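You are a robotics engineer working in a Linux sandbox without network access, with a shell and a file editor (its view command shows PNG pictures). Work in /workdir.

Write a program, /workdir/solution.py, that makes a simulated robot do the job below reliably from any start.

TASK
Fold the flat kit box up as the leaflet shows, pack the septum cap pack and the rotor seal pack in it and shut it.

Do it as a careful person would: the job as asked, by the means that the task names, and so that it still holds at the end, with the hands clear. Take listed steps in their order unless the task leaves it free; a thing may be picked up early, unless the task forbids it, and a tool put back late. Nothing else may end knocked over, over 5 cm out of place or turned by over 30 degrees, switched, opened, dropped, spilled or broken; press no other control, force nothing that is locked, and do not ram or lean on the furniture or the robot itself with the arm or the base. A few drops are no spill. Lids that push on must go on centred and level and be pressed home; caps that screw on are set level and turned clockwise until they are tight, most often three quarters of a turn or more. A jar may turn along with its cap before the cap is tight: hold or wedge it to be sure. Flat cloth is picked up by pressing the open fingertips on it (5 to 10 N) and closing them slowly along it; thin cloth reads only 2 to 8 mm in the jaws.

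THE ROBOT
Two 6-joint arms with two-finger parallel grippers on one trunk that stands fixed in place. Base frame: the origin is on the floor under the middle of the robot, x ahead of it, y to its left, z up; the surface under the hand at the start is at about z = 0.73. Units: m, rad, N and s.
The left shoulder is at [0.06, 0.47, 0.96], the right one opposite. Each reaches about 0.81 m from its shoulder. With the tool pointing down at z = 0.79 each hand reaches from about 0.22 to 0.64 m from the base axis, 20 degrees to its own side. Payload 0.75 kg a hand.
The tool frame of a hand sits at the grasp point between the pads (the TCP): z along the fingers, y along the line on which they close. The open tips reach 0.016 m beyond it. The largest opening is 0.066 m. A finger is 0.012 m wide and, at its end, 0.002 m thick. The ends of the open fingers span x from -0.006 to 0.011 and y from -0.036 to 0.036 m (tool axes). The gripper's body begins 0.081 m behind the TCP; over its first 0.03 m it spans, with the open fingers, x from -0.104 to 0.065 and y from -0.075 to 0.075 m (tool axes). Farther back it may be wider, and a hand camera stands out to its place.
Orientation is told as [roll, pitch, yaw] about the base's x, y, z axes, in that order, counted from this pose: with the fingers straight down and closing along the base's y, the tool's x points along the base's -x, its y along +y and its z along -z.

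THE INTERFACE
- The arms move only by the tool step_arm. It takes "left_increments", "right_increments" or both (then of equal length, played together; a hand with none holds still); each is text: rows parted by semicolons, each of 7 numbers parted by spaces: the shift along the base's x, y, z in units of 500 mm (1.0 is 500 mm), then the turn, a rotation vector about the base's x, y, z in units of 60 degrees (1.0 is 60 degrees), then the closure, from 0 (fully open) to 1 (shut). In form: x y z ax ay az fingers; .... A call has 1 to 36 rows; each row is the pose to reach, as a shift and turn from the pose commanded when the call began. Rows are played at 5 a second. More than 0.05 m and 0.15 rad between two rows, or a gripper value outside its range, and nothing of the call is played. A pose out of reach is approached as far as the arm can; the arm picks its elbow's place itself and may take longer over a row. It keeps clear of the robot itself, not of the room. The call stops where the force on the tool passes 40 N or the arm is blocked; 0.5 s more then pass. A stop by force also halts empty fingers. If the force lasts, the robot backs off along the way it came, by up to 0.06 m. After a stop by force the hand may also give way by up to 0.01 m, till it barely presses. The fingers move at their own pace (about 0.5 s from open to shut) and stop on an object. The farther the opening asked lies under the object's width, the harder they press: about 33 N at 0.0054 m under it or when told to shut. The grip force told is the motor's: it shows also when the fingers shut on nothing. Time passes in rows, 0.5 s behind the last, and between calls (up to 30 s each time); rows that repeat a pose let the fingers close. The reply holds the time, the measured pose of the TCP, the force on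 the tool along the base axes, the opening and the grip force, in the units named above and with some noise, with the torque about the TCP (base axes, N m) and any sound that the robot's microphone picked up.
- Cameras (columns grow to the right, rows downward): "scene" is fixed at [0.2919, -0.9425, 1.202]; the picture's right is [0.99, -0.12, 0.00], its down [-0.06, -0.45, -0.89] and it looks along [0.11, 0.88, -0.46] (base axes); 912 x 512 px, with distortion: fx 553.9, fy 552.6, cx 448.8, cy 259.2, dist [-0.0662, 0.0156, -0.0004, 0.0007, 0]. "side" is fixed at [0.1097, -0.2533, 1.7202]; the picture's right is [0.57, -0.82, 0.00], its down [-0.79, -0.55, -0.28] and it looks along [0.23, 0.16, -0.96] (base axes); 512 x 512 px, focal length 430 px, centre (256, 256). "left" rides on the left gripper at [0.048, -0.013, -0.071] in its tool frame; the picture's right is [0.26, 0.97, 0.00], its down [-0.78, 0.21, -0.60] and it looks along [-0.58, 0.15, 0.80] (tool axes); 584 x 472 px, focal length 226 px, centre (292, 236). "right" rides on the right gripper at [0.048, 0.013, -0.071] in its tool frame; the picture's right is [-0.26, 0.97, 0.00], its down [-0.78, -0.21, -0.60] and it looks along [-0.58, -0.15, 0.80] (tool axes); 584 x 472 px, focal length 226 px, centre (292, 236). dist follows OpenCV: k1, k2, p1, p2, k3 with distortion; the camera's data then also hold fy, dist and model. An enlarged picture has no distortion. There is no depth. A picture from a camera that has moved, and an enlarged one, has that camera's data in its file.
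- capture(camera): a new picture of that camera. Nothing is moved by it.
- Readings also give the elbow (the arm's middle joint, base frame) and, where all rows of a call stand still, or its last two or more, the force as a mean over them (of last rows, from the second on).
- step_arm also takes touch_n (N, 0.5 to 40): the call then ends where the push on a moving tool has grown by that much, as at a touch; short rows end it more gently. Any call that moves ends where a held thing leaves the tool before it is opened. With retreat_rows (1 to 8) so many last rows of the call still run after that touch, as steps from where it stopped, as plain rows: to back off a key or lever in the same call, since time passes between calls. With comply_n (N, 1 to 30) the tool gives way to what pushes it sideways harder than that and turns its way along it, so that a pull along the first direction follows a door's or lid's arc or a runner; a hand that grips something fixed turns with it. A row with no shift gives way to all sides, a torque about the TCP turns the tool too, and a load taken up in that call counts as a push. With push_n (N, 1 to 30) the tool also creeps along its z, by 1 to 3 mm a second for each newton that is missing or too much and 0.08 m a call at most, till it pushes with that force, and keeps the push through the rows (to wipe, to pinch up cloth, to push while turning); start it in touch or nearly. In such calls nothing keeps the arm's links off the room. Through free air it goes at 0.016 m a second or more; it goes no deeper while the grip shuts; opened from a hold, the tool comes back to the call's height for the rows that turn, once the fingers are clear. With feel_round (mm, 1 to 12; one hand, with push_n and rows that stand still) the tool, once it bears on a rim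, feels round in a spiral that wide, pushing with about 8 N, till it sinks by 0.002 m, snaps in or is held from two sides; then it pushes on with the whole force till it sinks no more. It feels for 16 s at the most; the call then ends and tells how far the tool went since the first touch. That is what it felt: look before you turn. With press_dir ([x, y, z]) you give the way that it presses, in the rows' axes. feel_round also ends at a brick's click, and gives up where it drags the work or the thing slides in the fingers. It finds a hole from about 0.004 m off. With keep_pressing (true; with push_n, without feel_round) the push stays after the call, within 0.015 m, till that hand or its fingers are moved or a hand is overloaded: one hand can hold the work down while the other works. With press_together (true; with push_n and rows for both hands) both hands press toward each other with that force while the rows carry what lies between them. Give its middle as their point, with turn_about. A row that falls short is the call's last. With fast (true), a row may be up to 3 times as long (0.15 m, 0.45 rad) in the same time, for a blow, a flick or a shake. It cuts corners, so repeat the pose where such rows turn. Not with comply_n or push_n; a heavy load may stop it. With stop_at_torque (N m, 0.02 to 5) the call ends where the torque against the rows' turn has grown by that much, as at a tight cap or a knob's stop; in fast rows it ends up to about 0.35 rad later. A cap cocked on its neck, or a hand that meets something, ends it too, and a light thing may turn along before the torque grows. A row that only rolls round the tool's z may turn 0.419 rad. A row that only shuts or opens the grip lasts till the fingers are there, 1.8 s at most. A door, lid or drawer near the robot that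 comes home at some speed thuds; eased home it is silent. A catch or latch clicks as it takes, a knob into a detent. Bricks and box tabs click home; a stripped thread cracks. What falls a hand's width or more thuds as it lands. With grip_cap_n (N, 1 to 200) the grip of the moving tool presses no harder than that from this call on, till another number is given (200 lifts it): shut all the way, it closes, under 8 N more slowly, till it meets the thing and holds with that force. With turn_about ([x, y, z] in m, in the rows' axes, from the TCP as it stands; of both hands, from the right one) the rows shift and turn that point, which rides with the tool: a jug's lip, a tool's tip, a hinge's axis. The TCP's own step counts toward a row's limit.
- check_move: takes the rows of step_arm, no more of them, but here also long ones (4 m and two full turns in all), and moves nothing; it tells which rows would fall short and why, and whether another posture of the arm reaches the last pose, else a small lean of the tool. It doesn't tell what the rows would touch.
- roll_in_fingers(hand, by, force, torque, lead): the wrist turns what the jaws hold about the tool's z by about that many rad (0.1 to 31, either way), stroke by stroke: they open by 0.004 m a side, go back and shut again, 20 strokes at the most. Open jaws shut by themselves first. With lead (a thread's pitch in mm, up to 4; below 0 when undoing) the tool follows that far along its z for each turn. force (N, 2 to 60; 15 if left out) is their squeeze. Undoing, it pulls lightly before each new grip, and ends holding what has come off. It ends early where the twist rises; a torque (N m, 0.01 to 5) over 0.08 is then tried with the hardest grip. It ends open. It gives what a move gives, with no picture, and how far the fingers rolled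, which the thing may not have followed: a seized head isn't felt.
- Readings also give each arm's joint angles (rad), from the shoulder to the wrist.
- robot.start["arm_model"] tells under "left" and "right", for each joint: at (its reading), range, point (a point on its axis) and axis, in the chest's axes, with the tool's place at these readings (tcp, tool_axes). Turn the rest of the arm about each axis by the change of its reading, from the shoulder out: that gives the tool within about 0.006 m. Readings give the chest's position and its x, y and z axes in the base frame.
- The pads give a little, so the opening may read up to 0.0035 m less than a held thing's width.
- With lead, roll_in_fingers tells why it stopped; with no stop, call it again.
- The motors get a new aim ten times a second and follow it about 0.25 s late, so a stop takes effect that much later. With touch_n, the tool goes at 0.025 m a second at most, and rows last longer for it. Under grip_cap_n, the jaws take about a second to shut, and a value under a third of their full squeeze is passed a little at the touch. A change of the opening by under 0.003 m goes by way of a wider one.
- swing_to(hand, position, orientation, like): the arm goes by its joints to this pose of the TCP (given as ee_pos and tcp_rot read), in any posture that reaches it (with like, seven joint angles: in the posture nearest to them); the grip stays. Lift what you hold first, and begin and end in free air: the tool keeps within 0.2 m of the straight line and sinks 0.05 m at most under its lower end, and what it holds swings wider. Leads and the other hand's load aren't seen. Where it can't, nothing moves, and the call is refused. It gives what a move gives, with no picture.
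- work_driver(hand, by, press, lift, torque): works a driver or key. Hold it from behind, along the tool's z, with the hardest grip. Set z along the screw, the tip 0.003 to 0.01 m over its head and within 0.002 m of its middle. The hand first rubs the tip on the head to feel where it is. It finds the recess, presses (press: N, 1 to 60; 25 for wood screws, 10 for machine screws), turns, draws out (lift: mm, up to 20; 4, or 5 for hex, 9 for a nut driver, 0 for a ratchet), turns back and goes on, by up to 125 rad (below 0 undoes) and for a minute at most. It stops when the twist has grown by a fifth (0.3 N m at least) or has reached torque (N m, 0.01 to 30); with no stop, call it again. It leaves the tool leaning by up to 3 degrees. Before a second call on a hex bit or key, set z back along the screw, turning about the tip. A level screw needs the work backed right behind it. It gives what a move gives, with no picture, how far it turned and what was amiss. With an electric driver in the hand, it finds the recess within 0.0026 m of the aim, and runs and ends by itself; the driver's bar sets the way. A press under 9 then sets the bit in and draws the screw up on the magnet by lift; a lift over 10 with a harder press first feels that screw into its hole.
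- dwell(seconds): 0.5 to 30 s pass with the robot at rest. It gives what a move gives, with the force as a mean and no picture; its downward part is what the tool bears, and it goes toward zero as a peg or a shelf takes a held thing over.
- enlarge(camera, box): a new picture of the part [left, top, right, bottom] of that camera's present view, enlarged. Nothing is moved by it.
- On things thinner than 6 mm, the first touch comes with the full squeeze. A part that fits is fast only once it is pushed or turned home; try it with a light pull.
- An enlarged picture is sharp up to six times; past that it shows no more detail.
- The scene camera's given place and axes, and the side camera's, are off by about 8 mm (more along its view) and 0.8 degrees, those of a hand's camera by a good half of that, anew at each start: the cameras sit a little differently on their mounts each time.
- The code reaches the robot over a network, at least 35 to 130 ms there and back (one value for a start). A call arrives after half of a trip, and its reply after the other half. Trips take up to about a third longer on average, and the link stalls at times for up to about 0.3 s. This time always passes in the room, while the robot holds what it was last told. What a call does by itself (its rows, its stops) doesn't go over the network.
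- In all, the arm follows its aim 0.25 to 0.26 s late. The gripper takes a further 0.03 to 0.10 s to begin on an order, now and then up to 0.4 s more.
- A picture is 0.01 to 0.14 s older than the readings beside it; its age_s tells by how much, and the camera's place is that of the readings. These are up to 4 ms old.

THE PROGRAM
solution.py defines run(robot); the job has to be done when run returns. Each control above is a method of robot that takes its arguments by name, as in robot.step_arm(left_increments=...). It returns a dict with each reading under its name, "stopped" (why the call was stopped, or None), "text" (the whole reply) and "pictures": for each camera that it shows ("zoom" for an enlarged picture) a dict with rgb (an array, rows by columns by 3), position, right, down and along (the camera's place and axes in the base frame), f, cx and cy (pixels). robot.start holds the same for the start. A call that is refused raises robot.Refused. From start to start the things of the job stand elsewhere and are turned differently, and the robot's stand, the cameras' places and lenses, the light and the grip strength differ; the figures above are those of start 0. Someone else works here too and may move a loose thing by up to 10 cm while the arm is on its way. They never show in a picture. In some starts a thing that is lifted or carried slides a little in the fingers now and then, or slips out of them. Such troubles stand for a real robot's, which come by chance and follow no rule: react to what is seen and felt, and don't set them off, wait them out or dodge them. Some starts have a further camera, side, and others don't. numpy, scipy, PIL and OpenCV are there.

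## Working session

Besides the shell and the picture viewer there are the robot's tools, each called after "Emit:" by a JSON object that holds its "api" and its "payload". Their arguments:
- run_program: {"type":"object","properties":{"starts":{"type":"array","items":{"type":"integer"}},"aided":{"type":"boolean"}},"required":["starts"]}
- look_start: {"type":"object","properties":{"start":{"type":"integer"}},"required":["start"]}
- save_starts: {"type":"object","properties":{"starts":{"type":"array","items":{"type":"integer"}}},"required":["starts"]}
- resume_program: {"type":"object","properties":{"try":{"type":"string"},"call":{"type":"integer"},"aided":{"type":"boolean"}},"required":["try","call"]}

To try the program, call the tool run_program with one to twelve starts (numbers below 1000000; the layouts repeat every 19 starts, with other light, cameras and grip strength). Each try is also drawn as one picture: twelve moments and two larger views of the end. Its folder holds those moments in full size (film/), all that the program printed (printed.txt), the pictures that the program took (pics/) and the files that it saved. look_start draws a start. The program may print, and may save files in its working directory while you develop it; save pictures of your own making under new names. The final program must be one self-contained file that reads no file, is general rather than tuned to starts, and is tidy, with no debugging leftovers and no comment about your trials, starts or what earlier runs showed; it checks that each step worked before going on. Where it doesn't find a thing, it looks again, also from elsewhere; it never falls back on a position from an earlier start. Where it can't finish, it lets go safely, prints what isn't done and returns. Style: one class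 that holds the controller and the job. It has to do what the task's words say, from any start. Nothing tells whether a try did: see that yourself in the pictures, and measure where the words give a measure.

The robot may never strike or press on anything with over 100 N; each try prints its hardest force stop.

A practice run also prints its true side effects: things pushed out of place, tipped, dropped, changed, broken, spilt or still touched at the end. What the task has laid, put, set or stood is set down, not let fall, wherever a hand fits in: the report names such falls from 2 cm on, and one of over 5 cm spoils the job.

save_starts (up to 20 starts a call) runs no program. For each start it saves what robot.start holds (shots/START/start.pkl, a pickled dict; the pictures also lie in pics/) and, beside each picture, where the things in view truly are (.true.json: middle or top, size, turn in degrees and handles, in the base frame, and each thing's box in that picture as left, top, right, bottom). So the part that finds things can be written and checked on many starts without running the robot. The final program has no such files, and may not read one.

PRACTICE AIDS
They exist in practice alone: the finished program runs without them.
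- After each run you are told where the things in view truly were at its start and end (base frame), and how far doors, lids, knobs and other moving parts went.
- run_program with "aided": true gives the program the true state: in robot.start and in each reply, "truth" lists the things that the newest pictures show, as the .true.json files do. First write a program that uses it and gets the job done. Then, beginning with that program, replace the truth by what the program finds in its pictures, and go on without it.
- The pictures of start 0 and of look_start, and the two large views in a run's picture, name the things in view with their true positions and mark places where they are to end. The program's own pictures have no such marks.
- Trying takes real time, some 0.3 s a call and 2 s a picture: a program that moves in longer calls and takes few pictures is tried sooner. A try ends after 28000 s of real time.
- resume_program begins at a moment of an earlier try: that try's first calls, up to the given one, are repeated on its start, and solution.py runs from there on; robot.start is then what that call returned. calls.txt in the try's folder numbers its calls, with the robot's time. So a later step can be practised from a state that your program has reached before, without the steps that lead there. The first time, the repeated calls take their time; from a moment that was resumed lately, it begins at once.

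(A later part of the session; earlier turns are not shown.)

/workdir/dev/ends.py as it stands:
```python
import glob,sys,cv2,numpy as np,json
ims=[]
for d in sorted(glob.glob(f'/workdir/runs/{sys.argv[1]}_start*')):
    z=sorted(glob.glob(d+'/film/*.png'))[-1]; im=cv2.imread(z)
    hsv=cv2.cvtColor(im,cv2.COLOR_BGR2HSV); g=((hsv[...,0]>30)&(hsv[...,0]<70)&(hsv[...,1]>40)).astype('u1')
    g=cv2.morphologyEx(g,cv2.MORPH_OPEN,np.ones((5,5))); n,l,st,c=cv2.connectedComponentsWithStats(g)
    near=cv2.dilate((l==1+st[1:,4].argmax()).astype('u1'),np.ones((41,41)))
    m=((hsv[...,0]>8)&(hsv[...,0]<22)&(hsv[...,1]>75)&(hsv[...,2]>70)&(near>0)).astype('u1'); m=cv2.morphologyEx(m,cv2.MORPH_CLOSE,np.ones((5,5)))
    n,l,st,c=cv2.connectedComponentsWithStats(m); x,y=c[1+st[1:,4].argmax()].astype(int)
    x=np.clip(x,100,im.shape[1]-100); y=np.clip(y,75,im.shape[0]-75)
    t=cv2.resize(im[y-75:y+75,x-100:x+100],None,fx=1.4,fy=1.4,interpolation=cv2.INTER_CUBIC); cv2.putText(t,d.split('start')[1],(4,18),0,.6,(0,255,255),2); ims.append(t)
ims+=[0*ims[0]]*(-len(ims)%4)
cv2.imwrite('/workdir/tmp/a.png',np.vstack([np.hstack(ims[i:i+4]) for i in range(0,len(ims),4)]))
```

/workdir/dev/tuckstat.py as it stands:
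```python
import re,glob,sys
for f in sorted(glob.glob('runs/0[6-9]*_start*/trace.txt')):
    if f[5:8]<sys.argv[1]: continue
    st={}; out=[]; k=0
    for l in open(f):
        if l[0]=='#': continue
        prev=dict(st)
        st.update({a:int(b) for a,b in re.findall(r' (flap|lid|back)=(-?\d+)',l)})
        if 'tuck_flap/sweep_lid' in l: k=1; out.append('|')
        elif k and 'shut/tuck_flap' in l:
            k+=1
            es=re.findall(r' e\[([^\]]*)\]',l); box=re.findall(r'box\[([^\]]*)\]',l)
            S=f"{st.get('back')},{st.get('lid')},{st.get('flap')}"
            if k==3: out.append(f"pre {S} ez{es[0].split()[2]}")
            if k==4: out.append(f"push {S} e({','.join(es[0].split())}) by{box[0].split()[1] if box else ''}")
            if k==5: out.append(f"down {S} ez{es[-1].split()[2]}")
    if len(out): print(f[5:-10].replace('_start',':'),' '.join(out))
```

```bash
cd /workdir; grep -H FAIL runs/070_start*/log.txt | sed -E 's/runs.070_start//; s/.log.txt: +FAIL//; s/\(the[a-z ]*//' ; python dev/tuckstat.py 070; cat src/{head,sight,packs,arms,looks,steps}.py > solution.py; cp solution.py old/solution_071.py; python dev/lint.py solution.py | grep -v "unused local"; grep -nE "open\(|import os|pickle|truth|TODO|debug" solution.py
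```

```text
152 87 row 5 (right hand):  40 N _box/slide_box/drag
152 104 row 4 (right hand):  40 N _box/slide_box/drag
152 288 row 11 (left hand):  40 N _front/crease
154 171 row 27 (right hand):  40 N _side/turn_over
154 572 out of reach drag/rows/solve
155 249 row 12 (left hand):  40 N _ear/flatten_ear
161 360 row 2 (right hand):  43 N _on_lid/crease
161 401 row 2 (right hand):  42 N _on_lid/crease
164 203 row 13 (right hand):  40 N _ear/flatten_ear
164 307 row 4 (left hand):  47 N _front/lock_front/press
070:152 | pre 90,63,69 ez-1 push 88,66,117 e(2,-1,1) by1 down 88,82,94 ez3
070:154 | pre 90,64,70 ez0 push 87,68,119 e(6,1,4) by4 down 87,84,92 ez1
070:155 | pre 90,63,62 ez1 push 90,63,110 e(1,4,-2) by1 down 86,83,92 ez2
070:156 | pre 90,63,66 ez-2 push 88,66,116 e(1,2,-1) by3 down 86,82,92 ez1
070:161 | pre 90,63,67 ez1 push 90,63,120 e(3,-1,2) by1 down 88,81,94 ez2
070:164 | pre 90,61,67 ez3 push 90,63,116 e(2,1,-1) by0 down 88,82,94 ez1
unused set()
missing attrs set() unused {'__init__', 'do'} clash set()
long lines [] 1861
```

Emit:
{"api": "run_program", "payload": {"starts": [198,199,200,201,202,203,205,206,207,208], "aided": false}}

```text
start 198: the program ran to its end; ended at 1098 s after 515 calls; force stops 2, the hardest at 42 N; side effects: none; picture: runs/071_start198/film.png
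truly, at the start (base frame, m): flat kit box middle [0.406, -0.063, 0.731], turned 140.0 degrees; septum cap pack middle [0.445, 0.341, 0.742], turned 94.0 degrees; flat kit box inside top [0.405, -0.064, 0.733], turned 140.0 degrees; rotor seal pack middle [0.517, 0.163, 0.741], turned 29.0 degrees; flat kit box back wall middle [0.345, -0.136, 0.731], turned to -0.0 degrees (shut 90.0, open 0.0); flat kit box right back ear middle [0.264, -0.068, 0.731], turned to 0.0 degrees (shut 90.0, open 0.0); flat kit box right side middle [0.325, 0.005, 0.731], turned to 0.0 degrees (shut 90.0, open 0.0); flat kit box lid middle [0.286, -0.206, 0.731], turned to -0.0 degrees (shut 90.0, open 0.0); flat kit box left back ear middle [0.426, -0.204, 0.731], turned to 0.0 degrees (shut 90.0, open 0.0); flat kit box right lid wing middle [0.212, -0.147, 0.731], turned to 0.0 degrees (shut 90.0, open 0.0); flat kit box left side middle [0.487, -0.131, 0.731], turned to -0.0 degrees (shut 90.0, open 0.0); flat kit box front wall middle [0.468, 0.01, 0.731], turned to -0.0 degrees (shut 90.0, open 0.0); flat kit box left lid wing middle [0.357, -0.269, 0.731], turned to 0.0 degrees (shut 90.0, open 0.0); flat kit box right front ear middle [0.388, 0.079, 0.731], turned to -0.0 degrees (shut 90.0, open 0.0); flat kit box wall top middle [0.485, 0.031, 0.731], turned to -0.0 degrees (shut 90.0, open 0.0); flat kit box lid flap middle [0.231, -0.271, 0.731], turned to 0.0 degrees (shut 90.0, open 0.0)
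truly, at the end (base frame, m): flat kit box middle [0.394, 0.05, 0.731], turned 180.0 degrees; septum cap pack middle [0.429, 0.048, 0.745], turned 84.0 degrees; flat kit box inside top [0.394, 0.048, 0.733], turned 180.0 degrees; rotor seal pack middle [0.36, 0.051, 0.744], turned -92.0 degrees; flat kit box wall top middle [0.394, 0.118, 0.78], turned to 87.3 degrees (shut 90.0, open 0.0); flat kit box right front ear middle [0.342, 0.119, 0.756], turned to 89.6 degrees (shut 90.0, open 0.0); flat kit box front wall middle [0.394, 0.122, 0.756], turned to 89.4 degrees (shut 90.0, open 0.0); flat kit box inner wall middle [0.394, 0.114, 0.756], turned to 91.9 degrees (shut 90.0, open 0.0); flat kit box lid flap middle [0.394, 0.11, 0.757], turned to 86.0 degrees (shut 90.0, open 0.0); flat kit box left front ear middle [0.447, 0.118, 0.756], turned to 89.6 degrees (shut 90.0, open 0.0); flat kit box lid middle [0.394, 0.043, 0.778], turned to 93.7 degrees (shut 90.0, open 0.0); flat kit box right side middle [0.312, 0.05, 0.756], turned to 89.7 degrees (shut 90.0, open 0.0); flat kit box right lid wing middle [0.317, 0.046, 0.76], turned to 90.8 degrees (shut 90.0, open 0.0); flat kit box right back ear middle [0.339, -0.018, 0.756], turned to 89.4 degrees (shut 90.0, open 0.0); flat kit box back wall middle [0.393, -0.023, 0.756], turned to 87.5 degrees (shut 90.0, open 0.0); leaflet middle [0.655, -0.226, 0.863], turned -96.0 degrees
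truly, parts that move: flat kit box back wall turns from 90 (shut) to 0 (open) degrees: -0 at the start, -0.9 to 90.5 on the way, 87.5 at the end; flat kit box right back ear turns from 90 (shut) to 0 (open) degrees: 0 at the start, -76.8 to 169.5 on the way, 89.4 at the end; flat kit box right side turns from 90 (shut) to 0 (open) degrees: 0 at the start, 0 to 160.6 on the way, 89.7 at the end; flat kit box lid turns from 90 (shut) to 0 (open) degrees: -0 at the start, -0.2 to 93.7 on the way, 93.7 at the end; flat kit box left back ear turns from 90 (shut) to 0 (open) degrees: 0 at the start, -78.9 to 171.4 on the way, 89.7 at the end; flat kit box right lid wing turns from 90 (shut) to 0 (open) degrees: 0 at the start, 0 to 172 on the way, 90.8 at the end; flat kit box left side turns from 90 (shut) to 0 (open) degrees: -0 at the start, -0 to 161.8 on the way, 89.6 at the end; flat kit box front wall turns from 90 (shut) to 0 (open) degrees: -0 at the start, -0.3 to 90.6 on the way, 89.4 at the end
Interrupted: stopped in row 2 (left hand): the force on the tool passed its limit at 42 N (the readings are from after the stop); the commanded pose is now the measured one
Interrupted: stopped in row 2 (right hand): the force on the tool passed its limit at 42 N (the readings are from after the stop); the commanded pose is now the measured one
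The box is folded, packed and shut.

start 199: the program ran to its end; ended at 1117 s after 507 calls; force stops 1, the hardest at 40 N; side effects: none; picture: runs/071_start199/film.png
truly, at the start (base frame, m): flat kit box middle [0.457, -0.093, 0.731], turned 169.0 degrees; septum cap pack middle [0.358, 0.098, 0.742], turned -7.0 degrees; flat kit box inside top [0.457, -0.094, 0.733], turned 169.0 degrees; rotor seal pack middle [0.581, 0.123, 0.741], turned 123.0 degrees; flat kit box right front ear middle [0.373, 0.024, 0.731], turned to -0.0 degrees (shut 90.0, open 0.0); flat kit box inner wall middle [0.487, 0.055, 0.731], turned to 0.0 degrees (shut 90.0, open 0.0); flat kit box right back ear middle [0.335, -0.165, 0.731], turned to 0.0 degrees (shut 90.0, open 0.0); flat kit box wall top middle [0.482, 0.028, 0.731], turned to -0.0 degrees (shut 90.0, open 0.0); flat kit box right side middle [0.354, -0.072, 0.731], turned to -0.0 degrees (shut 90.0, open 0.0); flat kit box front wall middle [0.476, 0.001, 0.731], turned to -0.0 degrees (shut 90.0, open 0.0); flat kit box back wall middle [0.438, -0.187, 0.731], turned to -0.0 degrees (shut 90.0, open 0.0); flat kit box right lid wing middle [0.327, -0.259, 0.731], turned to 0.0 degrees (shut 90.0, open 0.0); flat kit box lid middle [0.421, -0.275, 0.731], turned to -0.0 degrees (shut 90.0, open 0.0); flat kit box left front ear middle [0.58, -0.018, 0.731], turned to -0.0 degrees (shut 90.0, open 0.0); flat kit box left back ear middle [0.542, -0.207, 0.731], turned to 0.0 degrees (shut 90.0, open 0.0); flat kit box left side middle [0.561, -0.113, 0.731], turned to -0.0 degrees (shut 90.0, open 0.0)
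truly, at the end (base frame, m): flat kit box middle [0.401, 0.052, 0.731], turned 178.0 degrees; septum cap pack middle [0.433, 0.05, 0.745], turned 88.0 degrees; flat kit box inside top [0.401, 0.051, 0.733], turned 178.0 degrees; rotor seal pack middle [0.37, 0.055, 0.744], turned 87.0 degrees; flat kit box wall top middle [0.403, 0.121, 0.78], turned to 88.4 degrees (shut 90.0, open 0.0); flat kit box right front ear middle [0.351, 0.123, 0.756], turned to 89.6 degrees (shut 90.0, open 0.0); flat kit box front wall middle [0.403, 0.124, 0.756], turned to 89.4 degrees (shut 90.0, open 0.0); flat kit box inner wall middle [0.403, 0.117, 0.756], turned to 90.7 degrees (shut 90.0, open 0.0); flat kit box lid flap middle [0.403, 0.112, 0.754], turned to 84.7 degrees (shut 90.0, open 0.0); flat kit box left front ear middle [0.455, 0.119, 0.756], turned to 89.6 degrees (shut 90.0, open 0.0); flat kit box right side middle [0.319, 0.055, 0.756], turned to 89.7 degrees (shut 90.0, open 0.0); flat kit box lid middle [0.4, 0.045, 0.777], turned to 95.0 degrees (shut 90.0, open 0.0); flat kit box right lid wing middle [0.324, 0.05, 0.758], turned to 90.3 degrees (shut 90.0, open 0.0); flat kit box right back ear middle [0.344, -0.014, 0.756], turned to 89.4 degrees (shut 90.0, open 0.0); flat kit box back wall middle [0.398, -0.02, 0.756], turned to 87.5 degrees (shut 90.0, open 0.0); flat kit box left lid wing middle [0.476, 0.045, 0.758], turned to 94.9 degrees (shut 90.0, open 0.0)
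truly, parts that move: flat kit box right front ear turns from 90 (shut) to 0 (open) degrees: -0 at the start, -78.5 to 172 on the way, 89.6 at the end; flat kit box inner wall turns from 90 (shut) to 0 (open) degrees: 0 at the start, 0 to 129.2 on the way, 90.7 at the end; flat kit box right back ear turns from 90 (shut) to 0 (open) degrees: 0 at the start, -78.5 to 166.6 on the way, 89.4 at the end; flat kit box wall top turns from 90 (shut) to 0 (open) degrees: -0 at the start, -0.1 to 90.5 on the way, 88.4 at the end; flat kit box right side turns from 90 (shut) to 0 (open) degrees: -0 at the start, -0 to 161 on the way, 89.7 at the end; flat kit box front wall turns from 90 (shut) to 0 (open) degrees: -0 at the start, -0.2 to 90.7 on the way, 89.4 at the end; flat kit box back wall turns from 90 (shut) to 0 (open) degrees: -0 at the start, -1 to 90.5 on the way, 87.5 at the end; flat kit box right lid wing turns from 90 (shut) to 0 (open) degrees: 0 at the start, 0 to 172 on the way, 90.3 at the end
Interrupted: stopped in row 12 (right hand): the force on the tool passed its limit at 40 N (the readings are from after the stop); the commanded pose is now the measured one
The box is folded, packed and shut.

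start 200: the program ran to its end; ended at 1055 s after 477 calls; force stops 0; side effects: none; picture: runs/071_start200/film.png
truly, at the start (base frame, m): flat kit box middle [0.459, -0.098, 0.731], turned -159.0 degrees; septum cap pack middle [0.424, 0.173, 0.742], turned -160.0 degrees; flat kit box inside top [0.46, -0.1, 0.733], turned -159.0 degrees; rotor seal pack middle [0.634, 0.172, 0.741], turned -68.0 degrees; flat kit box right front ear middle [0.326, -0.045, 0.731], turned to -0.0 degrees (shut 90.0, open 0.0); flat kit box right side middle [0.361, -0.136, 0.731], turned to -0.0 degrees (shut 90.0, open 0.0); flat kit box right back ear middle [0.395, -0.225, 0.731], turned to 0.0 degrees (shut 90.0, open 0.0); flat kit box front wall middle [0.425, -0.009, 0.731], turned to -0.0 degrees (shut 90.0, open 0.0); flat kit box wall top middle [0.415, 0.016, 0.731], turned to -0.0 degrees (shut 90.0, open 0.0); flat kit box inner wall middle [0.405, 0.042, 0.731], turned to 0.0 degrees (shut 90.0, open 0.0); flat kit box back wall middle [0.494, -0.188, 0.731], turned to -0.0 degrees (shut 90.0, open 0.0); flat kit box right lid wing middle [0.439, -0.309, 0.731], turned to 0.0 degrees (shut 90.0, open 0.0); flat kit box left front ear middle [0.523, 0.03, 0.731], turned to -0.0 degrees (shut 90.0, open 0.0)
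truly, at the end (base frame, m): flat kit box middle [0.392, 0.043, 0.731], turned 178.0 degrees; septum cap pack middle [0.428, 0.042, 0.745], turned -94.0 degrees; flat kit box inside top [0.392, 0.041, 0.733], turned 178.0 degrees; rotor seal pack middle [0.363, 0.044, 0.744], turned -93.0 degrees; flat kit box wall top middle [0.394, 0.111, 0.78], turned to 88.6 degrees (shut 90.0, open 0.0); flat kit box right front ear middle [0.342, 0.113, 0.756], turned to 89.6 degrees (shut 90.0, open 0.0); flat kit box front wall middle [0.394, 0.115, 0.756], turned to 89.4 degrees (shut 90.0, open 0.0); flat kit box inner wall middle [0.394, 0.108, 0.756], turned to 90.6 degrees (shut 90.0, open 0.0); flat kit box lid flap middle [0.394, 0.103, 0.754], turned to 84.8 degrees (shut 90.0, open 0.0); flat kit box left front ear middle [0.446, 0.109, 0.755], turned to 89.6 degrees (shut 90.0, open 0.0); flat kit box lid middle [0.391, 0.036, 0.777], turned to 94.8 degrees (shut 90.0, open 0.0); flat kit box right side middle [0.31, 0.046, 0.756], turned to 89.7 degrees (shut 90.0, open 0.0); flat kit box right lid wing middle [0.315, 0.041, 0.758], turned to 90.5 degrees (shut 90.0, open 0.0); flat kit box back wall middle [0.389, -0.03, 0.756], turned to 87.6 degrees (shut 90.0, open 0.0); flat kit box right back ear middle [0.334, -0.023, 0.756], turned to 90.1 degrees (shut 90.0, open 0.0); flat kit box left lid wing middle [0.467, 0.035, 0.758], turned to 93.2 degrees (shut 90.0, open 0.0)
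truly, parts that move: flat kit box right front ear turns from 90 (shut) to 0 (open) degrees: -0 at the start, -78.8 to 172 on the way, 89.6 at the end; flat kit box right side turns from 90 (shut) to 0 (open) degrees: -0 at the start, -0 to 161.2 on the way, 89.7 at the end; flat kit box right back ear turns from 90 (shut) to 0 (open) degrees: 0 at the start, -78.9 to 172 on the way, 90.1 at the end; flat kit box front wall turns from 90 (shut) to 0 (open) degrees: -0 at the start, -0.3 to 90.7 on the way, 89.4 at the end; flat kit box wall top turns from 90 (shut) to 0 (open) degrees: -0 at the start, -0.2 to 90.4 on the way, 88.6 at the end; flat kit box inner wall turns from 90 (shut) to 0 (open) degrees: 0 at the start, 0 to 126.3 on the way, 90.6 at the end; flat kit box back wall turns from 90 (shut) to 0 (open) degrees: -0 at the start, -0.8 to 90.5 on the way, 87.6 at the end; flat kit box right lid wing turns from 90 (shut) to 0 (open) degrees: 0 at the start, 0 to 171 on the way, 90.5 at the end
The box is folded, packed and shut.

start 201: the program ran to its end; ended at 1027 s after 481 calls; force stops 1, the hardest at 40 N; side effects: none; picture: runs/071_start201/film.png
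truly, at the start (base frame, m): flat kit box middle [0.357, 0.07, 0.731], turned 164.0 degrees; septum cap pack middle [0.233, 0.299, 0.742], turned -103.0 degrees; flat kit box inside top [0.356, 0.068, 0.733], turned 164.0 degrees; rotor seal pack middle [0.373, 0.338, 0.741], turned 168.0 degrees; flat kit box back wall middle [0.33, -0.022, 0.731], turned to -0.0 degrees (shut 90.0, open 0.0); flat kit box right back ear middle [0.229, 0.007, 0.731], turned to 0.0 degrees (shut 90.0, open 0.0); flat kit box lid middle [0.305, -0.109, 0.731], turned to -0.0 degrees (shut 90.0, open 0.0); flat kit box right side middle [0.255, 0.099, 0.731], turned to -0.0 degrees (shut 90.0, open 0.0); flat kit box right lid wing middle [0.213, -0.086, 0.731], turned to 0.0 degrees (shut 90.0, open 0.0); flat kit box left back ear middle [0.432, -0.051, 0.731], turned to 0.0 degrees (shut 90.0, open 0.0); flat kit box inner wall middle [0.398, 0.214, 0.731], turned to 0.0 degrees (shut 90.0, open 0.0); flat kit box left lid wing middle [0.396, -0.138, 0.731], turned to 0.0 degrees (shut 90.0, open 0.0); flat kit box left side middle [0.458, 0.041, 0.731], turned to -0.0 degrees (shut 90.0, open 0.0); flat kit box front wall middle [0.383, 0.162, 0.731], turned to -0.0 degrees (shut 90.0, open 0.0); flat kit box wall top middle [0.391, 0.188, 0.731], turned to -0.0 degrees (shut 90.0, open 0.0); flat kit box lid flap middle [0.282, -0.192, 0.731], turned to 0.0 degrees (shut 90.0, open 0.0)
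truly, at the end (base frame, m): flat kit box middle [0.396, 0.042, 0.731], turned 176.0 degrees; septum cap pack middle [0.436, 0.043, 0.745], turned 89.0 degrees; flat kit box inside top [0.396, 0.04, 0.733], turned 176.0 degrees; rotor seal pack middle [0.365, 0.053, 0.744], turned 87.0 degrees; flat kit box wall top middle [0.401, 0.11, 0.78], turned to 87.2 degrees (shut 90.0, open 0.0); flat kit box right front ear middle [0.349, 0.114, 0.756], turned to 89.6 degrees (shut 90.0, open 0.0); flat kit box front wall middle [0.401, 0.114, 0.756], turned to 89.4 degrees (shut 90.0, open 0.0); flat kit box inner wall middle [0.401, 0.106, 0.756], turned to 92.0 degrees (shut 90.0, open 0.0); flat kit box lid flap middle [0.4, 0.102, 0.756], turned to 85.6 degrees (shut 90.0, open 0.0); flat kit box left front ear middle [0.453, 0.107, 0.756], turned to 89.6 degrees (shut 90.0, open 0.0); flat kit box right side middle [0.315, 0.047, 0.756], turned to 89.7 degrees (shut 90.0, open 0.0); flat kit box right lid wing middle [0.319, 0.042, 0.759], turned to 90.0 degrees (shut 90.0, open 0.0); flat kit box lid middle [0.396, 0.035, 0.777], turned to 94.2 degrees (shut 90.0, open 0.0); flat kit box back wall middle [0.392, -0.031, 0.756], turned to 87.6 degrees (shut 90.0, open 0.0); flat kit box right back ear middle [0.338, -0.022, 0.756], turned to 90.9 degrees (shut 90.0, open 0.0); flat kit box left back ear middle [0.447, -0.029, 0.756], turned to 91.1 degrees (shut 90.0, open 0.0)
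truly, parts that move: flat kit box back wall turns from 90 (shut) to 0 (open) degrees: -0 at the start, -0.8 to 90.6 on the way, 87.6 at the end; flat kit box right back ear turns from 90 (shut) to 0 (open) degrees: 0 at the start, -77.7 to 171.4 on the way, 90.9 at the end; flat kit box lid turns from 90 (shut) to 0 (open) degrees: -0 at the start, -0.3 to 94.2 on the way, 94.2 at the end; flat kit box right side turns from 90 (shut) to 0 (open) degrees: -0 at the start, -0 to 160.8 on the way, 89.7 at the end; flat kit box right lid wing turns from 90 (shut) to 0 (open) degrees: 0 at the start, 0 to 172 on the way, 90 at the end; flat kit box left back ear turns from 90 (shut) to 0 (open) degrees: 0 at the start, -78.9 to 172 on the way, 91.1 at the end; flat kit box inner wall turns from 90 (shut) to 0 (open) degrees: 0 at the start, 0 to 128.9 on the way, 92 at the end; flat kit box left lid wing turns from 90 (shut) to 0 (open) degrees: 0 at the start, 0 to 172 on the way, 94.8 at the end
Interrupted: stopped in row 14 (right hand): the force on the tool passed its limit at 40 N (the readings are from after the stop); the commanded pose is now the measured one
The box is folded, packed and shut.

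start 202: the program ran to its end; ended at 1077 s after 494 calls; force stops 1, the hardest at 40 N; side effects: none; picture: runs/071_start202/film.png
truly, at the start (base frame, m): flat kit box middle [0.377, -0.137, 0.731], turned -176.0 degrees; septum cap pack middle [0.311, 0.181, 0.742], turned -87.0 degrees; flat kit box inside top [0.377, -0.139, 0.733], turned -176.0 degrees; rotor seal pack middle [0.507, 0.129, 0.741], turned -42.0 degrees; flat kit box back wall middle [0.384, -0.232, 0.731], turned to -0.0 degrees (shut 90.0, open 0.0); flat kit box right back ear middle [0.279, -0.24, 0.731], turned to 0.0 degrees (shut 90.0, open 0.0); flat kit box right side middle [0.272, -0.145, 0.731], turned to -0.0 degrees (shut 90.0, open 0.0); flat kit box left back ear middle [0.489, -0.224, 0.731], turned to 0.0 degrees (shut 90.0, open 0.0); flat kit box left side middle [0.482, -0.129, 0.731], turned to -0.0 degrees (shut 90.0, open 0.0); flat kit box lid middle [0.391, -0.323, 0.731], turned to -0.0 degrees (shut 90.0, open 0.0); flat kit box front wall middle [0.37, -0.041, 0.731], turned to -0.0 degrees (shut 90.0, open 0.0); flat kit box right lid wing middle [0.296, -0.333, 0.731], turned to 0.0 degrees (shut 90.0, open 0.0); flat kit box left lid wing middle [0.486, -0.319, 0.731], turned to 0.0 degrees (shut 90.0, open 0.0); flat kit box inner wall middle [0.366, 0.013, 0.731], turned to 0.0 degrees (shut 90.0, open 0.0); flat kit box wall top middle [0.368, -0.014, 0.731], turned to -0.0 degrees (shut 90.0, open 0.0); flat kit box right front ear middle [0.265, -0.047, 0.731], turned to -0.0 degrees (shut 90.0, open 0.0)
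truly, at the end (base frame, m): flat kit box middle [0.393, 0.049, 0.731], turned 179.0 degrees; septum cap pack middle [0.428, 0.045, 0.745], turned -93.0 degrees; flat kit box inside top [0.393, 0.048, 0.733], turned 179.0 degrees; rotor seal pack middle [0.363, 0.05, 0.744], turned -90.0 degrees; flat kit box wall top middle [0.394, 0.118, 0.78], turned to 89.0 degrees (shut 90.0, open 0.0); flat kit box right front ear middle [0.341, 0.119, 0.756], turned to 89.6 degrees (shut 90.0, open 0.0); flat kit box front wall middle [0.394, 0.121, 0.756], turned to 89.4 degrees (shut 90.0, open 0.0); flat kit box inner wall middle [0.394, 0.114, 0.756], turned to 90.1 degrees (shut 90.0, open 0.0); flat kit box lid flap middle [0.394, 0.11, 0.753], turned to 84.5 degrees (shut 90.0, open 0.0); flat kit box left front ear middle [0.446, 0.117, 0.756], turned to 89.6 degrees (shut 90.0, open 0.0); flat kit box lid middle [0.393, 0.042, 0.776], turned to 95.2 degrees (shut 90.0, open 0.0); flat kit box right side middle [0.311, 0.051, 0.756], turned to 89.7 degrees (shut 90.0, open 0.0); flat kit box right lid wing middle [0.316, 0.046, 0.758], turned to 89.8 degrees (shut 90.0, open 0.0); flat kit box back wall middle [0.392, -0.023, 0.756], turned to 87.6 degrees (shut 90.0, open 0.0); flat kit box left lid wing middle [0.468, 0.043, 0.758], turned to 95.2 degrees (shut 90.0, open 0.0); flat kit box left side middle [0.474, 0.048, 0.756], turned to 89.9 degrees (shut 90.0, open 0.0)
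truly, parts that move: flat kit box back wall turns from 90 (shut) to 0 (open) degrees: -0 at the start, -0.8 to 90.5 on the way, 87.6 at the end; flat kit box right back ear turns from 90 (shut) to 0 (open) degrees: 0 at the start, -78.6 to 170 on the way, 89.7 at the end; flat kit box right side turns from 90 (shut) to 0 (open) degrees: -0 at the start, -0 to 161.1 on the way, 89.7 at the end; flat kit box left back ear turns from 90 (shut) to 0 (open) degrees: 0 at the start, -78.9 to 172 on the way, 89.4 at the end; flat kit box left side turns from 90 (shut) to 0 (open) degrees: -0 at the start, -0 to 161.7 on the way, 89.9 at the end; flat kit box lid turns from 90 (shut) to 0 (open) degrees: -0 at the start, -0.2 to 95.3 on the way, 95.2 at the end; flat kit box front wall turns from 90 (shut) to 0 (open) degrees: -0 at the start, -0.2 to 90.7 on the way, 89.4 at the end; flat kit box right lid wing turns from 90 (shut) to 0 (open) degrees: 0 at the start, 0 to 172 on the way, 89.8 at the end
Interrupted: stopped in row 13 (right hand): the force on the tool passed its limit at 40 N (the readings are from after the stop); the commanded pose is now the measured one
The box is folded, packed and shut.

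start 203: the program ran to its end; ended at 1087 s after 493 calls; force stops 3, the hardest at 45 N; side effects: none; picture: runs/071_start203/film.png
truly, at the start (base frame, m): flat kit box middle [0.404, -0.046, 0.731], turned 150.0 degrees; septum cap pack middle [0.307, 0.26, 0.742], turned 5.0 degrees; flat kit box inside top [0.403, -0.047, 0.733], turned 150.0 degrees; rotor seal pack middle [0.509, 0.183, 0.741], turned 24.0 degrees; flat kit box right front ear middle [0.361, 0.091, 0.731], turned to -0.0 degrees (shut 90.0, open 0.0); flat kit box inner wall middle [0.478, 0.084, 0.731], turned to 0.0 degrees (shut 90.0, open 0.0); flat kit box wall top middle [0.465, 0.061, 0.731], turned to -0.0 degrees (shut 90.0, open 0.0); flat kit box front wall middle [0.451, 0.037, 0.731], turned to -0.0 degrees (shut 90.0, open 0.0); flat kit box right side middle [0.312, 0.007, 0.731], turned to -0.0 degrees (shut 90.0, open 0.0); flat kit box left front ear middle [0.544, -0.014, 0.731], turned to -0.0 degrees (shut 90.0, open 0.0)
truly, at the end (base frame, m): flat kit box middle [0.397, 0.046, 0.731], turned 178.0 degrees; septum cap pack middle [0.428, 0.045, 0.745], turned -93.0 degrees; flat kit box inside top [0.397, 0.045, 0.733], turned 178.0 degrees; rotor seal pack middle [0.363, 0.046, 0.744], turned -92.0 degrees; flat kit box wall top middle [0.399, 0.115, 0.78], turned to 88.7 degrees (shut 90.0, open 0.0); flat kit box right front ear middle [0.347, 0.117, 0.756], turned to 89.6 degrees (shut 90.0, open 0.0); flat kit box front wall middle [0.399, 0.118, 0.756], turned to 89.4 degrees (shut 90.0, open 0.0); flat kit box inner wall middle [0.399, 0.111, 0.756], turned to 90.4 degrees (shut 90.0, open 0.0); flat kit box lid flap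 middle [0.399, 0.107, 0.755], turned to 84.9 degrees (shut 90.0, open 0.0); flat kit box left front ear middle [0.451, 0.113, 0.756], turned to 89.6 degrees (shut 90.0, open 0.0); flat kit box right side middle [0.315, 0.049, 0.756], turned to 89.7 degrees (shut 90.0, open 0.0); flat kit box lid middle [0.396, 0.039, 0.777], turned to 94.7 degrees (shut 90.0, open 0.0); flat kit box right lid wing middle [0.32, 0.044, 0.759], turned to 90.1 degrees (shut 90.0, open 0.0); flat kit box right back ear middle [0.34, -0.02, 0.756], turned to 89.4 degrees (shut 90.0, open 0.0); flat kit box back wall middle [0.394, -0.026, 0.756], turned to 87.6 degrees (shut 90.0, open 0.0); flat kit box left lid wing middle [0.472, 0.039, 0.759], turned to 95.5 degrees (shut 90.0, open 0.0)
truly, parts that move: flat kit box right front ear turns from 90 (shut) to 0 (open) degrees: -0 at the start, -77.8 to 170.3 on the way, 89.6 at the end; flat kit box inner wall turns from 90 (shut) to 0 (open) degrees: 0 at the start, 0 to 129.9 on the way, 90.4 at the end; flat kit box wall top turns from 90 (shut) to 0 (open) degrees: -0 at the start, -0.2 to 90.7 on the way, 88.7 at the end; flat kit box front wall turns from 90 (shut) to 0 (open) degrees: -0 at the start, -0.3 to 90.6 on the way, 89.4 at the end; flat kit box right side turns from 90 (shut) to 0 (open) degrees: -0 at the start, -0 to 160.9 on the way, 89.7 at the end; flat kit box left front ear turns from 90 (shut) to 0 (open) degrees: -0 at the start, -78.9 to 171.2 on the way, 89.6 at the end; flat kit box right back ear turns from 90 (shut) to 0 (open) degrees: 0 at the start, -77.8 to 169.9 on the way, 89.4 at the end; flat kit box lid flap turns from 90 (shut) to 0 (open) degrees: 0 at the start, 0 to 125.9 on the way, 84.9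 at the end
Interrupted: stopped in row 2 (right hand): the force on the tool passed its limit at 40 N (the readings are from after the stop); the commanded pose is now the measured one
Interrupted: stopped in row 2 (right hand): the force on the tool passed its limit at 45 N (the readings are from after the stop); the commanded pose is now the measured one
Interrupted: stopped in row 2 (right hand): the force on the tool passed its limit at 42 N (the readings are from after the stop); the commanded pose is now the measured one
The box is folded, packed and shut.

start 205: the program ran to its end; ended at 1110 s after 500 calls; force stops 2, the hardest at 40 N; side effects: none; picture: runs/071_start205/film.png
truly, at the start (base frame, m): flat kit box middle [0.457, -0.07, 0.731], turned -169.0 degrees; septum cap pack middle [0.431, 0.152, 0.742], turned 116.0 degrees; flat kit box inside top [0.457, -0.072, 0.733], turned -169.0 degrees; rotor seal pack middle [0.559, 0.223, 0.741], turned -54.0 degrees; flat kit box right front ear middle [0.334, 0.006, 0.731], turned to -0.0 degrees (shut 90.0, open 0.0); flat kit box right side middle [0.353, -0.09, 0.731], turned to -0.0 degrees (shut 90.0, open 0.0); flat kit box right back ear middle [0.371, -0.183, 0.731], turned to 0.0 degrees (shut 90.0, open 0.0); flat kit box front wall middle [0.438, 0.024, 0.731], turned to -0.0 degrees (shut 90.0, open 0.0); flat kit box inner wall middle [0.428, 0.078, 0.731], turned to -0.0 degrees (shut 90.0, open 0.0); flat kit box wall top middle [0.433, 0.051, 0.731], turned to -0.0 degrees (shut 90.0, open 0.0); flat kit box back wall middle [0.475, -0.164, 0.731], turned to 0.0 degrees (shut 90.0, open 0.0); flat kit box left front ear middle [0.542, 0.046,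 0.732], turned to -0.0 degrees (shut 90.0, open 0.0); flat kit box right lid wing middle [0.399, -0.274, 0.731], turned to 0.0 degrees (shut 90.0, open 0.0); flat kit box left side middle [0.56, -0.05, 0.731], turned to -0.0 degrees (shut 90.0, open 0.0); flat kit box lid middle [0.492, -0.253, 0.731], turned to 0.0 degrees (shut 90.0, open 0.0); flat kit box left back ear middle [0.578, -0.143, 0.731], turned to 0.0 degrees (shut 90.0, open 0.0)
truly, at the end (base frame, m): flat kit box middle [0.399, 0.045, 0.731], turned 178.0 degrees; septum cap pack middle [0.431, 0.041, 0.745], turned -93.0 degrees; flat kit box inside top [0.399, 0.043, 0.733], turned 178.0 degrees; rotor seal pack middle [0.371, 0.049, 0.744], turned -91.0 degrees; flat kit box wall top middle [0.401, 0.113, 0.78], turned to 89.6 degrees (shut 90.0, open 0.0); flat kit box right front ear middle [0.348, 0.115, 0.756], turned to 89.6 degrees (shut 90.0, open 0.0); flat kit box front wall middle [0.401, 0.116, 0.756], turned to 89.4 degrees (shut 90.0, open 0.0); flat kit box inner wall middle [0.4, 0.109, 0.756], turned to 89.5 degrees (shut 90.0, open 0.0); flat kit box lid flap middle [0.4, 0.105, 0.758], turned to 86.4 degrees (shut 90.0, open 0.0); flat kit box left front ear middle [0.453, 0.111, 0.756], turned to 89.6 degrees (shut 90.0, open 0.0); flat kit box right side middle [0.317, 0.047, 0.756], turned to 89.5 degrees (shut 90.0, open 0.0); flat kit box right lid wing middle [0.321, 0.043, 0.761], turned to 89.8 degrees (shut 90.0, open 0.0); flat kit box lid middle [0.398, 0.038, 0.779], turned to 93.2 degrees (shut 90.0, open 0.0); flat kit box right back ear middle [0.342, -0.022, 0.756], turned to 89.5 degrees (shut 90.0, open 0.0); flat kit box back wall middle [0.396, -0.028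, 0.756], turned to 87.4 degrees (shut 90.0, open 0.0); flat kit box left lid wing middle [0.474, 0.038, 0.761], turned to 95.5 degrees (shut 90.0, open 0.0)
truly, parts that move: flat kit box right front ear turns from 90 (shut) to 0 (open) degrees: -0 at the start, -78.9 to 171.4 on the way, 89.6 at the end; flat kit box right side turns from 90 (shut) to 0 (open) degrees: -0 at the start, -0 to 161.4 on the way, 89.5 at the end; flat kit box right back ear turns from 90 (shut) to 0 (open) degrees: 0 at the start, -78.9 to 172 on the way, 89.5 at the end; flat kit box front wall turns from 90 (shut) to 0 (open) degrees: -0 at the start, -0.2 to 90.7 on the way, 89.4 at the end; flat kit box inner wall turns from 90 (shut) to 0 (open) degrees: -0 at the start, -0 to 134.6 on the way, 89.5 at the end; flat kit box wall top turns from 90 (shut) to 0 (open) degrees: -0 at the start, -0.6 to 91.7 on the way, 89.6 at the end; flat kit box back wall turns from 90 (shut) to 0 (open) degrees: 0 at the start, -0.7 to 90.5 on the way, 87.4 at the end; flat kit box left front ear turns from 90 (shut) to 0 (open) degrees: -0 at the start, -78.9 to 170.6 on the way, 89.6 at the end
Interrupted: stopped in row 13 (right hand): the force on the tool passed its limit at 40 N (the readings are from after the stop); the commanded pose is now the measured one
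Interrupted: stopped in row 11 (left hand): the force on the tool passed its limit at 40 N (the readings are from after the stop); the commanded pose is now the measured one
The box is folded, packed and shut.

start 206: the program ran to its end; ended at 1164 s after 549 calls; force stops 0; side effects: none; picture: runs/071_start206/film.png
truly, at the start (base frame, m): flat kit box middle [0.486, -0.168, 0.731], turned -177.0 degrees; septum cap pack middle [0.399, 0.053, 0.742], turned -108.0 degrees; flat kit box inside top [0.486, -0.169, 0.733], turned -177.0 degrees; rotor seal pack middle [0.312, 0.101, 0.741], turned -106.0 degrees; flat kit box right side middle [0.38, -0.173, 0.731], turned to -0.0 degrees (shut 90.0, open 0.0); flat kit box right back ear middle [0.386, -0.268, 0.731], turned to 0.0 degrees (shut 90.0, open 0.0); flat kit box right front ear middle [0.375, -0.076, 0.731], turned to -0.0 degrees (shut 90.0, open 0.0); flat kit box back wall middle [0.491, -0.263, 0.731], turned to -0.0 degrees (shut 90.0, open 0.0); flat kit box front wall middle [0.481, -0.072, 0.731], turned to -0.0 degrees (shut 90.0, open 0.0); flat kit box right lid wing middle [0.401, -0.362, 0.731], turned to 0.0 degrees (shut 90.0, open 0.0); flat kit box wall top middle [0.479, -0.045, 0.731], turned to -0.0 degrees (shut 90.0, open 0.0); flat kit box inner wall middle [0.478, -0.018, 0.731], turned to 0.0 degrees (shut 90.0, open 0.0); flat kit box lid middle [0.496, -0.354, 0.731], turned to 0.0 degrees (shut 90.0, open 0.0); flat kit box left side middle [0.591, -0.162, 0.731], turned to -0.0 degrees (shut 90.0, open 0.0); flat kit box left back ear middle [0.596, -0.257, 0.731], turned to 0.0 degrees (shut 90.0, open 0.0); flat kit box left front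 ear middle [0.586, -0.065, 0.731], turned to -0.0 degrees (shut 90.0, open 0.0)
truly, at the end (base frame, m): flat kit box middle [0.396, 0.048, 0.731], turned 177.0 degrees; septum cap pack middle [0.428, 0.045, 0.745], turned -93.0 degrees; flat kit box inside top [0.396, 0.046, 0.733], turned 177.0 degrees; rotor seal pack middle [0.364, 0.053, 0.744], turned 87.0 degrees; flat kit box wall top middle [0.4, 0.116, 0.78], turned to 88.3 degrees (shut 90.0, open 0.0); flat kit box right front ear middle [0.348, 0.119, 0.756], turned to 89.6 degrees (shut 90.0, open 0.0); flat kit box front wall middle [0.4, 0.12, 0.756], turned to 89.4 degrees (shut 90.0, open 0.0); flat kit box inner wall middle [0.4, 0.113, 0.756], turned to 90.9 degrees (shut 90.0, open 0.0); flat kit box lid flap middle [0.399, 0.108, 0.754], turned to 85.4 degrees (shut 90.0, open 0.0); flat kit box left front ear middle [0.452, 0.113, 0.755], turned to 89.6 degrees (shut 90.0, open 0.0); flat kit box right side middle [0.314, 0.053, 0.756], turned to 89.6 degrees (shut 90.0, open 0.0); flat kit box lid middle [0.396, 0.042, 0.776], turned to 94.4 degrees (shut 90.0, open 0.0); flat kit box right lid wing middle [0.319, 0.048, 0.758], turned to 90.1 degrees (shut 90.0, open 0.0); flat kit box back wall middle [0.392, -0.024, 0.756], turned to 88.3 degrees (shut 90.0, open 0.0); flat kit box right back ear middle [0.337, -0.017, 0.756], turned to 89.5 degrees (shut 90.0, open 0.0); flat kit box left lid wing middle [0.471, 0.039, 0.758], turned to 94.9 degrees (shut 90.0, open 0.0)
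truly, parts that move: flat kit box right side turns from 90 (shut) to 0 (open) degrees: -0 at the start, -0 to 159.7 on the way, 89.6 at the end; flat kit box right back ear turns from 90 (shut) to 0 (open) degrees: 0 at the start, -74.7 to 168.9 on the way, 89.5 at the end; flat kit box right front ear turns from 90 (shut) to 0 (open) degrees: -0 at the start, -74.8 to 171.4 on the way, 89.6 at the end; flat kit box back wall turns from 90 (shut) to 0 (open) degrees: -0 at the start, -1 to 90.5 on the way, 88.3 at the end; flat kit box front wall turns from 90 (shut) to 0 (open) degrees: -0 at the start, -0.3 to 90.8 on the way, 89.4 at the end; flat kit box right lid wing turns from 90 (shut) to 0 (open) degrees: 0 at the start, 0 to 168 on the way, 90.1 at the end; flat kit box wall top turns from 90 (shut) to 0 (open) degrees: -0 at the start, -1.5 to 90.4 on the way, 88.3 at the end; flat kit box inner wall turns from 90 (shut) to 0 (open) degrees: 0 at the start, 0 to 129.3 on the way, 90.9 at the end
The box is folded, packed and shut.

start 207: the program ran to its end; ended at 1049 s after 486 calls; force stops 1, the hardest at 41 N; side effects: none; picture: runs/071_start207/film.png
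truly, at the start (base frame, m): flat kit box middle [0.353, -0.066, 0.731], turned -174.0 degrees; septum cap pack middle [0.425, 0.221, 0.742], turned -114.0 degrees; flat kit box inside top [0.353, -0.068, 0.733], turned -174.0 degrees; rotor seal pack middle [0.517, 0.133, 0.741], turned 91.0 degrees; flat kit box back wall middle [0.363, -0.162, 0.731], turned to -0.0 degrees (shut 90.0, open 0.0); flat kit box left back ear middle [0.468, -0.15, 0.731], turned to 0.0 degrees (shut 90.0, open 0.0); flat kit box left side middle [0.458, -0.055, 0.731], turned to -0.0 degrees (shut 90.0, open 0.0); flat kit box lid middle [0.373, -0.252, 0.731], turned to -0.0 degrees (shut 90.0, open 0.0); flat kit box left lid wing middle [0.468, -0.244, 0.731], turned to 0.0 degrees (shut 90.0, open 0.0); flat kit box right back ear middle [0.258, -0.172, 0.731], turned to 0.0 degrees (shut 90.0, open 0.0); flat kit box right side middle [0.248, -0.078, 0.731], turned to 0.0 degrees (shut 90.0, open 0.0); flat kit box front wall middle [0.343, 0.029, 0.731], turned to -0.0 degrees (shut 90.0, open 0.0); flat kit box left front ear middle [0.448, 0.042, 0.731], turned to -0.0 degrees (shut 90.0, open 0.0); flat kit box right lid wing middle [0.278, -0.265, 0.731], turned to 0.0 degrees (shut 90.0, open 0.0); flat kit box wall top middle [0.34, 0.056, 0.731], turned to -0.0 degrees (shut 90.0, open 0.0); flat kit box lid flap middle [0.382, -0.337, 0.731], turned to 0.0 degrees (shut 90.0, open 0.0)
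truly, at the end (base frame, m): flat kit box middle [0.385, 0.041, 0.731], turned 178.0 degrees; septum cap pack middle [0.418, 0.041, 0.745], turned 88.0 degrees; flat kit box inside top [0.385, 0.039, 0.733], turned 178.0 degrees; rotor seal pack middle [0.354, 0.044, 0.744], turned 89.0 degrees; flat kit box wall top middle [0.387, 0.109, 0.78], turned to 88.2 degrees (shut 90.0, open 0.0); flat kit box right front ear middle [0.334, 0.11, 0.756], turned to 89.6 degrees (shut 90.0, open 0.0); flat kit box front wall middle [0.387, 0.112, 0.756], turned to 89.4 degrees (shut 90.0, open 0.0); flat kit box inner wall middle [0.387, 0.105, 0.756], turned to 90.9 degrees (shut 90.0, open 0.0); flat kit box lid flap middle [0.387, 0.101, 0.755], turned to 85.1 degrees (shut 90.0, open 0.0); flat kit box left front ear middle [0.439, 0.107, 0.755], turned to 89.6 degrees (shut 90.0, open 0.0); flat kit box lid middle [0.385, 0.034, 0.777], turned to 94.5 degrees (shut 90.0, open 0.0); flat kit box right side middle [0.303, 0.043, 0.756], turned to 89.7 degrees (shut 90.0, open 0.0); flat kit box right lid wing middle [0.308, 0.038, 0.759], turned to 90.0 degrees (shut 90.0, open 0.0); flat kit box back wall middle [0.383, -0.032, 0.756], turned to 87.5 degrees (shut 90.0, open 0.0); flat kit box right back ear middle [0.328, -0.026, 0.756], turned to 89.8 degrees (shut 90.0, open 0.0); flat kit box left back ear middle [0.437, -0.029, 0.755], turned to 89.6 degrees (shut 90.0, open 0.0)
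truly, parts that move: flat kit box back wall turns from 90 (shut) to 0 (open) degrees: -0 at the start, -1 to 90.5 on the way, 87.5 at the end; flat kit box left back ear turns from 90 (shut) to 0 (open) degrees: 0 at the start, -78.9 to 171.7 on the way, 89.6 at the end; flat kit box left side turns from 90 (shut) to 0 (open) degrees: -0 at the start, -0 to 161.4 on the way, 90.3 at the end; flat kit box lid turns from 90 (shut) to 0 (open) degrees: -0 at the start, -0.3 to 94.5 on the way, 94.5 at the end; flat kit box left lid wing turns from 90 (shut) to 0 (open) degrees: 0 at the start, 0 to 172 on the way, 94.8 at the end; flat kit box right back ear turns from 90 (shut) to 0 (open) degrees: 0 at the start, -77.8 to 170.9 on the way, 89.8 at the end; flat kit box right side turns from 90 (shut) to 0 (open) degrees: 0 at the start, 0 to 160.9 on the way, 89.7 at the end; flat kit box front wall turns from 90 (shut) to 0 (open) degrees: -0 at the start, -0.3 to 90.7 on the way, 89.4 at the end
Interrupted: stopped in row 2 (right hand): the force on the tool passed its limit at 41 N (the readings are from after the stop); the commanded pose is now the measured one
The box is folded, packed and shut.

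start 208: the program ran to its end; ended at 1101 s after 511 calls; force stops 3, the hardest at 40 N; side effects: none; picture: runs/071_start208/film.png
truly, at the start (base frame, m): flat kit box middle [0.43, -0.132, 0.731], turned -155.0 degrees; septum cap pack middle [0.432, 0.195, 0.742], turned -142.0 degrees; flat kit box inside top [0.43, -0.133, 0.733], turned -155.0 degrees; rotor seal pack middle [0.567, 0.091, 0.741], turned -169.0 degrees; flat kit box right side middle [0.334, -0.176, 0.731], turned to -0.0 degrees (shut 90.0, open 0.0); flat kit box right back ear middle [0.374, -0.263, 0.731], turned to 0.0 degrees (shut 90.0, open 0.0); flat kit box back wall middle [0.47, -0.219, 0.731], turned to -0.0 degrees (shut 90.0, open 0.0); flat kit box right front ear middle [0.293, -0.088, 0.731], turned to -0.0 degrees (shut 90.0, open 0.0); flat kit box front wall middle [0.389, -0.045, 0.731], turned to -0.0 degrees (shut 90.0, open 0.0); flat kit box wall top middle [0.378, -0.02, 0.731], turned to -0.0 degrees (shut 90.0, open 0.0); flat kit box left side middle [0.526, -0.087, 0.731], turned to -0.0 degrees (shut 90.0, open 0.0); flat kit box right lid wing middle [0.423, -0.344, 0.731], turned to 0.0 degrees (shut 90.0, open 0.0); flat kit box inner wall middle [0.367, 0.004, 0.731], turned to 0.0 degrees (shut 90.0, open 0.0); flat kit box lid middle [0.508, -0.301, 0.731], turned to -0.0 degrees (shut 90.0, open 0.0); flat kit box left back ear middle [0.565, -0.174, 0.731], turned to 0.0 degrees (shut 90.0, open 0.0); flat kit box left front ear middle [0.485, 0.001, 0.731], turned to -0.0 degrees (shut 90.0, open 0.0)
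truly, at the end (base frame, m): flat kit box middle [0.396, 0.055, 0.731], turned 178.0 degrees; septum cap pack middle [0.429, 0.052, 0.745], turned -96.0 degrees; flat kit box inside top [0.396, 0.053, 0.733], turned 178.0 degrees; rotor seal pack middle [0.363, 0.062, 0.744], turned 89.0 degrees; flat kit box wall top middle [0.399, 0.124, 0.78], turned to 88.7 degrees (shut 90.0, open 0.0); flat kit box right front ear middle [0.346, 0.125, 0.756], turned to 89.6 degrees (shut 90.0, open 0.0); flat kit box front wall middle [0.399, 0.127, 0.756], turned to 89.4 degrees (shut 90.0, open 0.0); flat kit box inner wall middle [0.399, 0.12, 0.756], turned to 90.4 degrees (shut 90.0, open 0.0); flat kit box lid flap middle [0.398, 0.115, 0.758], turned to 86.5 degrees (shut 90.0, open 0.0); flat kit box left front ear middle [0.451, 0.121, 0.756], turned to 89.6 degrees (shut 90.0, open 0.0); flat kit box right side middle [0.314, 0.058, 0.756], turned to 89.5 degrees (shut 90.0, open 0.0); flat kit box right lid wing middle [0.319, 0.054, 0.761], turned to 90.3 degrees (shut 90.0, open 0.0); flat kit box lid middle [0.396, 0.048, 0.779], turned to 93.2 degrees (shut 90.0, open 0.0); flat kit box left lid wing middle [0.471, 0.048, 0.761], turned to 95.2 degrees (shut 90.0, open 0.0); flat kit box right back ear middle [0.339, -0.011, 0.756], turned to 89.4 degrees (shut 90.0, open 0.0); flat kit box back wall middle [0.393, -0.018, 0.756], turned to 87.5 degrees (shut 90.0, open 0.0)
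truly, parts that move: flat kit box right side turns from 90 (shut) to 0 (open) degrees: -0 at the start, -0 to 161.1 on the way, 89.5 at the end; flat kit box right back ear turns from 90 (shut) to 0 (open) degrees: 0 at the start, -78.9 to 167.7 on the way, 89.4 at the end; flat kit box back wall turns from 90 (shut) to 0 (open) degrees: -0 at the start, -0.7 to 90.5 on the way, 87.5 at the end; flat kit box right front ear turns from 90 (shut) to 0 (open) degrees: -0 at the start, -78.9 to 169.9 on the way, 89.6 at the end; flat kit box front wall turns from 90 (shut) to 0 (open) degrees: -0 at the start, -0.3 to 90.6 on the way, 89.4 at the end; flat kit box wall top turns from 90 (shut) to 0 (open) degrees: -0 at the start, -0.6 to 90.9 on the way, 88.7 at the end; flat kit box left side turns from 90 (shut) to 0 (open) degrees: -0 at the start, -0 to 162.1 on the way, 89.7 at the end; flat kit box right lid wing turns from 90 (shut) to 0 (open) degrees: 0 at the start, 0 to 172 on the way, 90.3 at the end
Interrupted: stopped in row 1 (right hand): the force on the tool passed its limit at 40 N (the readings are from after the stop); the commanded pose is now the measured one
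Interrupted: stopped in row 10 (left hand): the force on the tool passed its limit at 40 N (the readings are from after the stop); the commanded pose is now the measured one
Interrupted: stopped in row 2 (left hand): the force on the tool passed its limit at 40 N (the readings are from after the stop); the commanded pose is now the measured one
The box is folded, packed and shut.
```

```bash
cd /workdir && cmp solution.py old/solution_071.py && echo same && python -m py_compile solution.py && wc -l solution.py && python dev/ends.py 071 && ls -la tmp/a.png
```

```text
same
1860 solution.py
-rw-r--r-- 1 agent agent 663382 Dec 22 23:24 tmp/a.png
```

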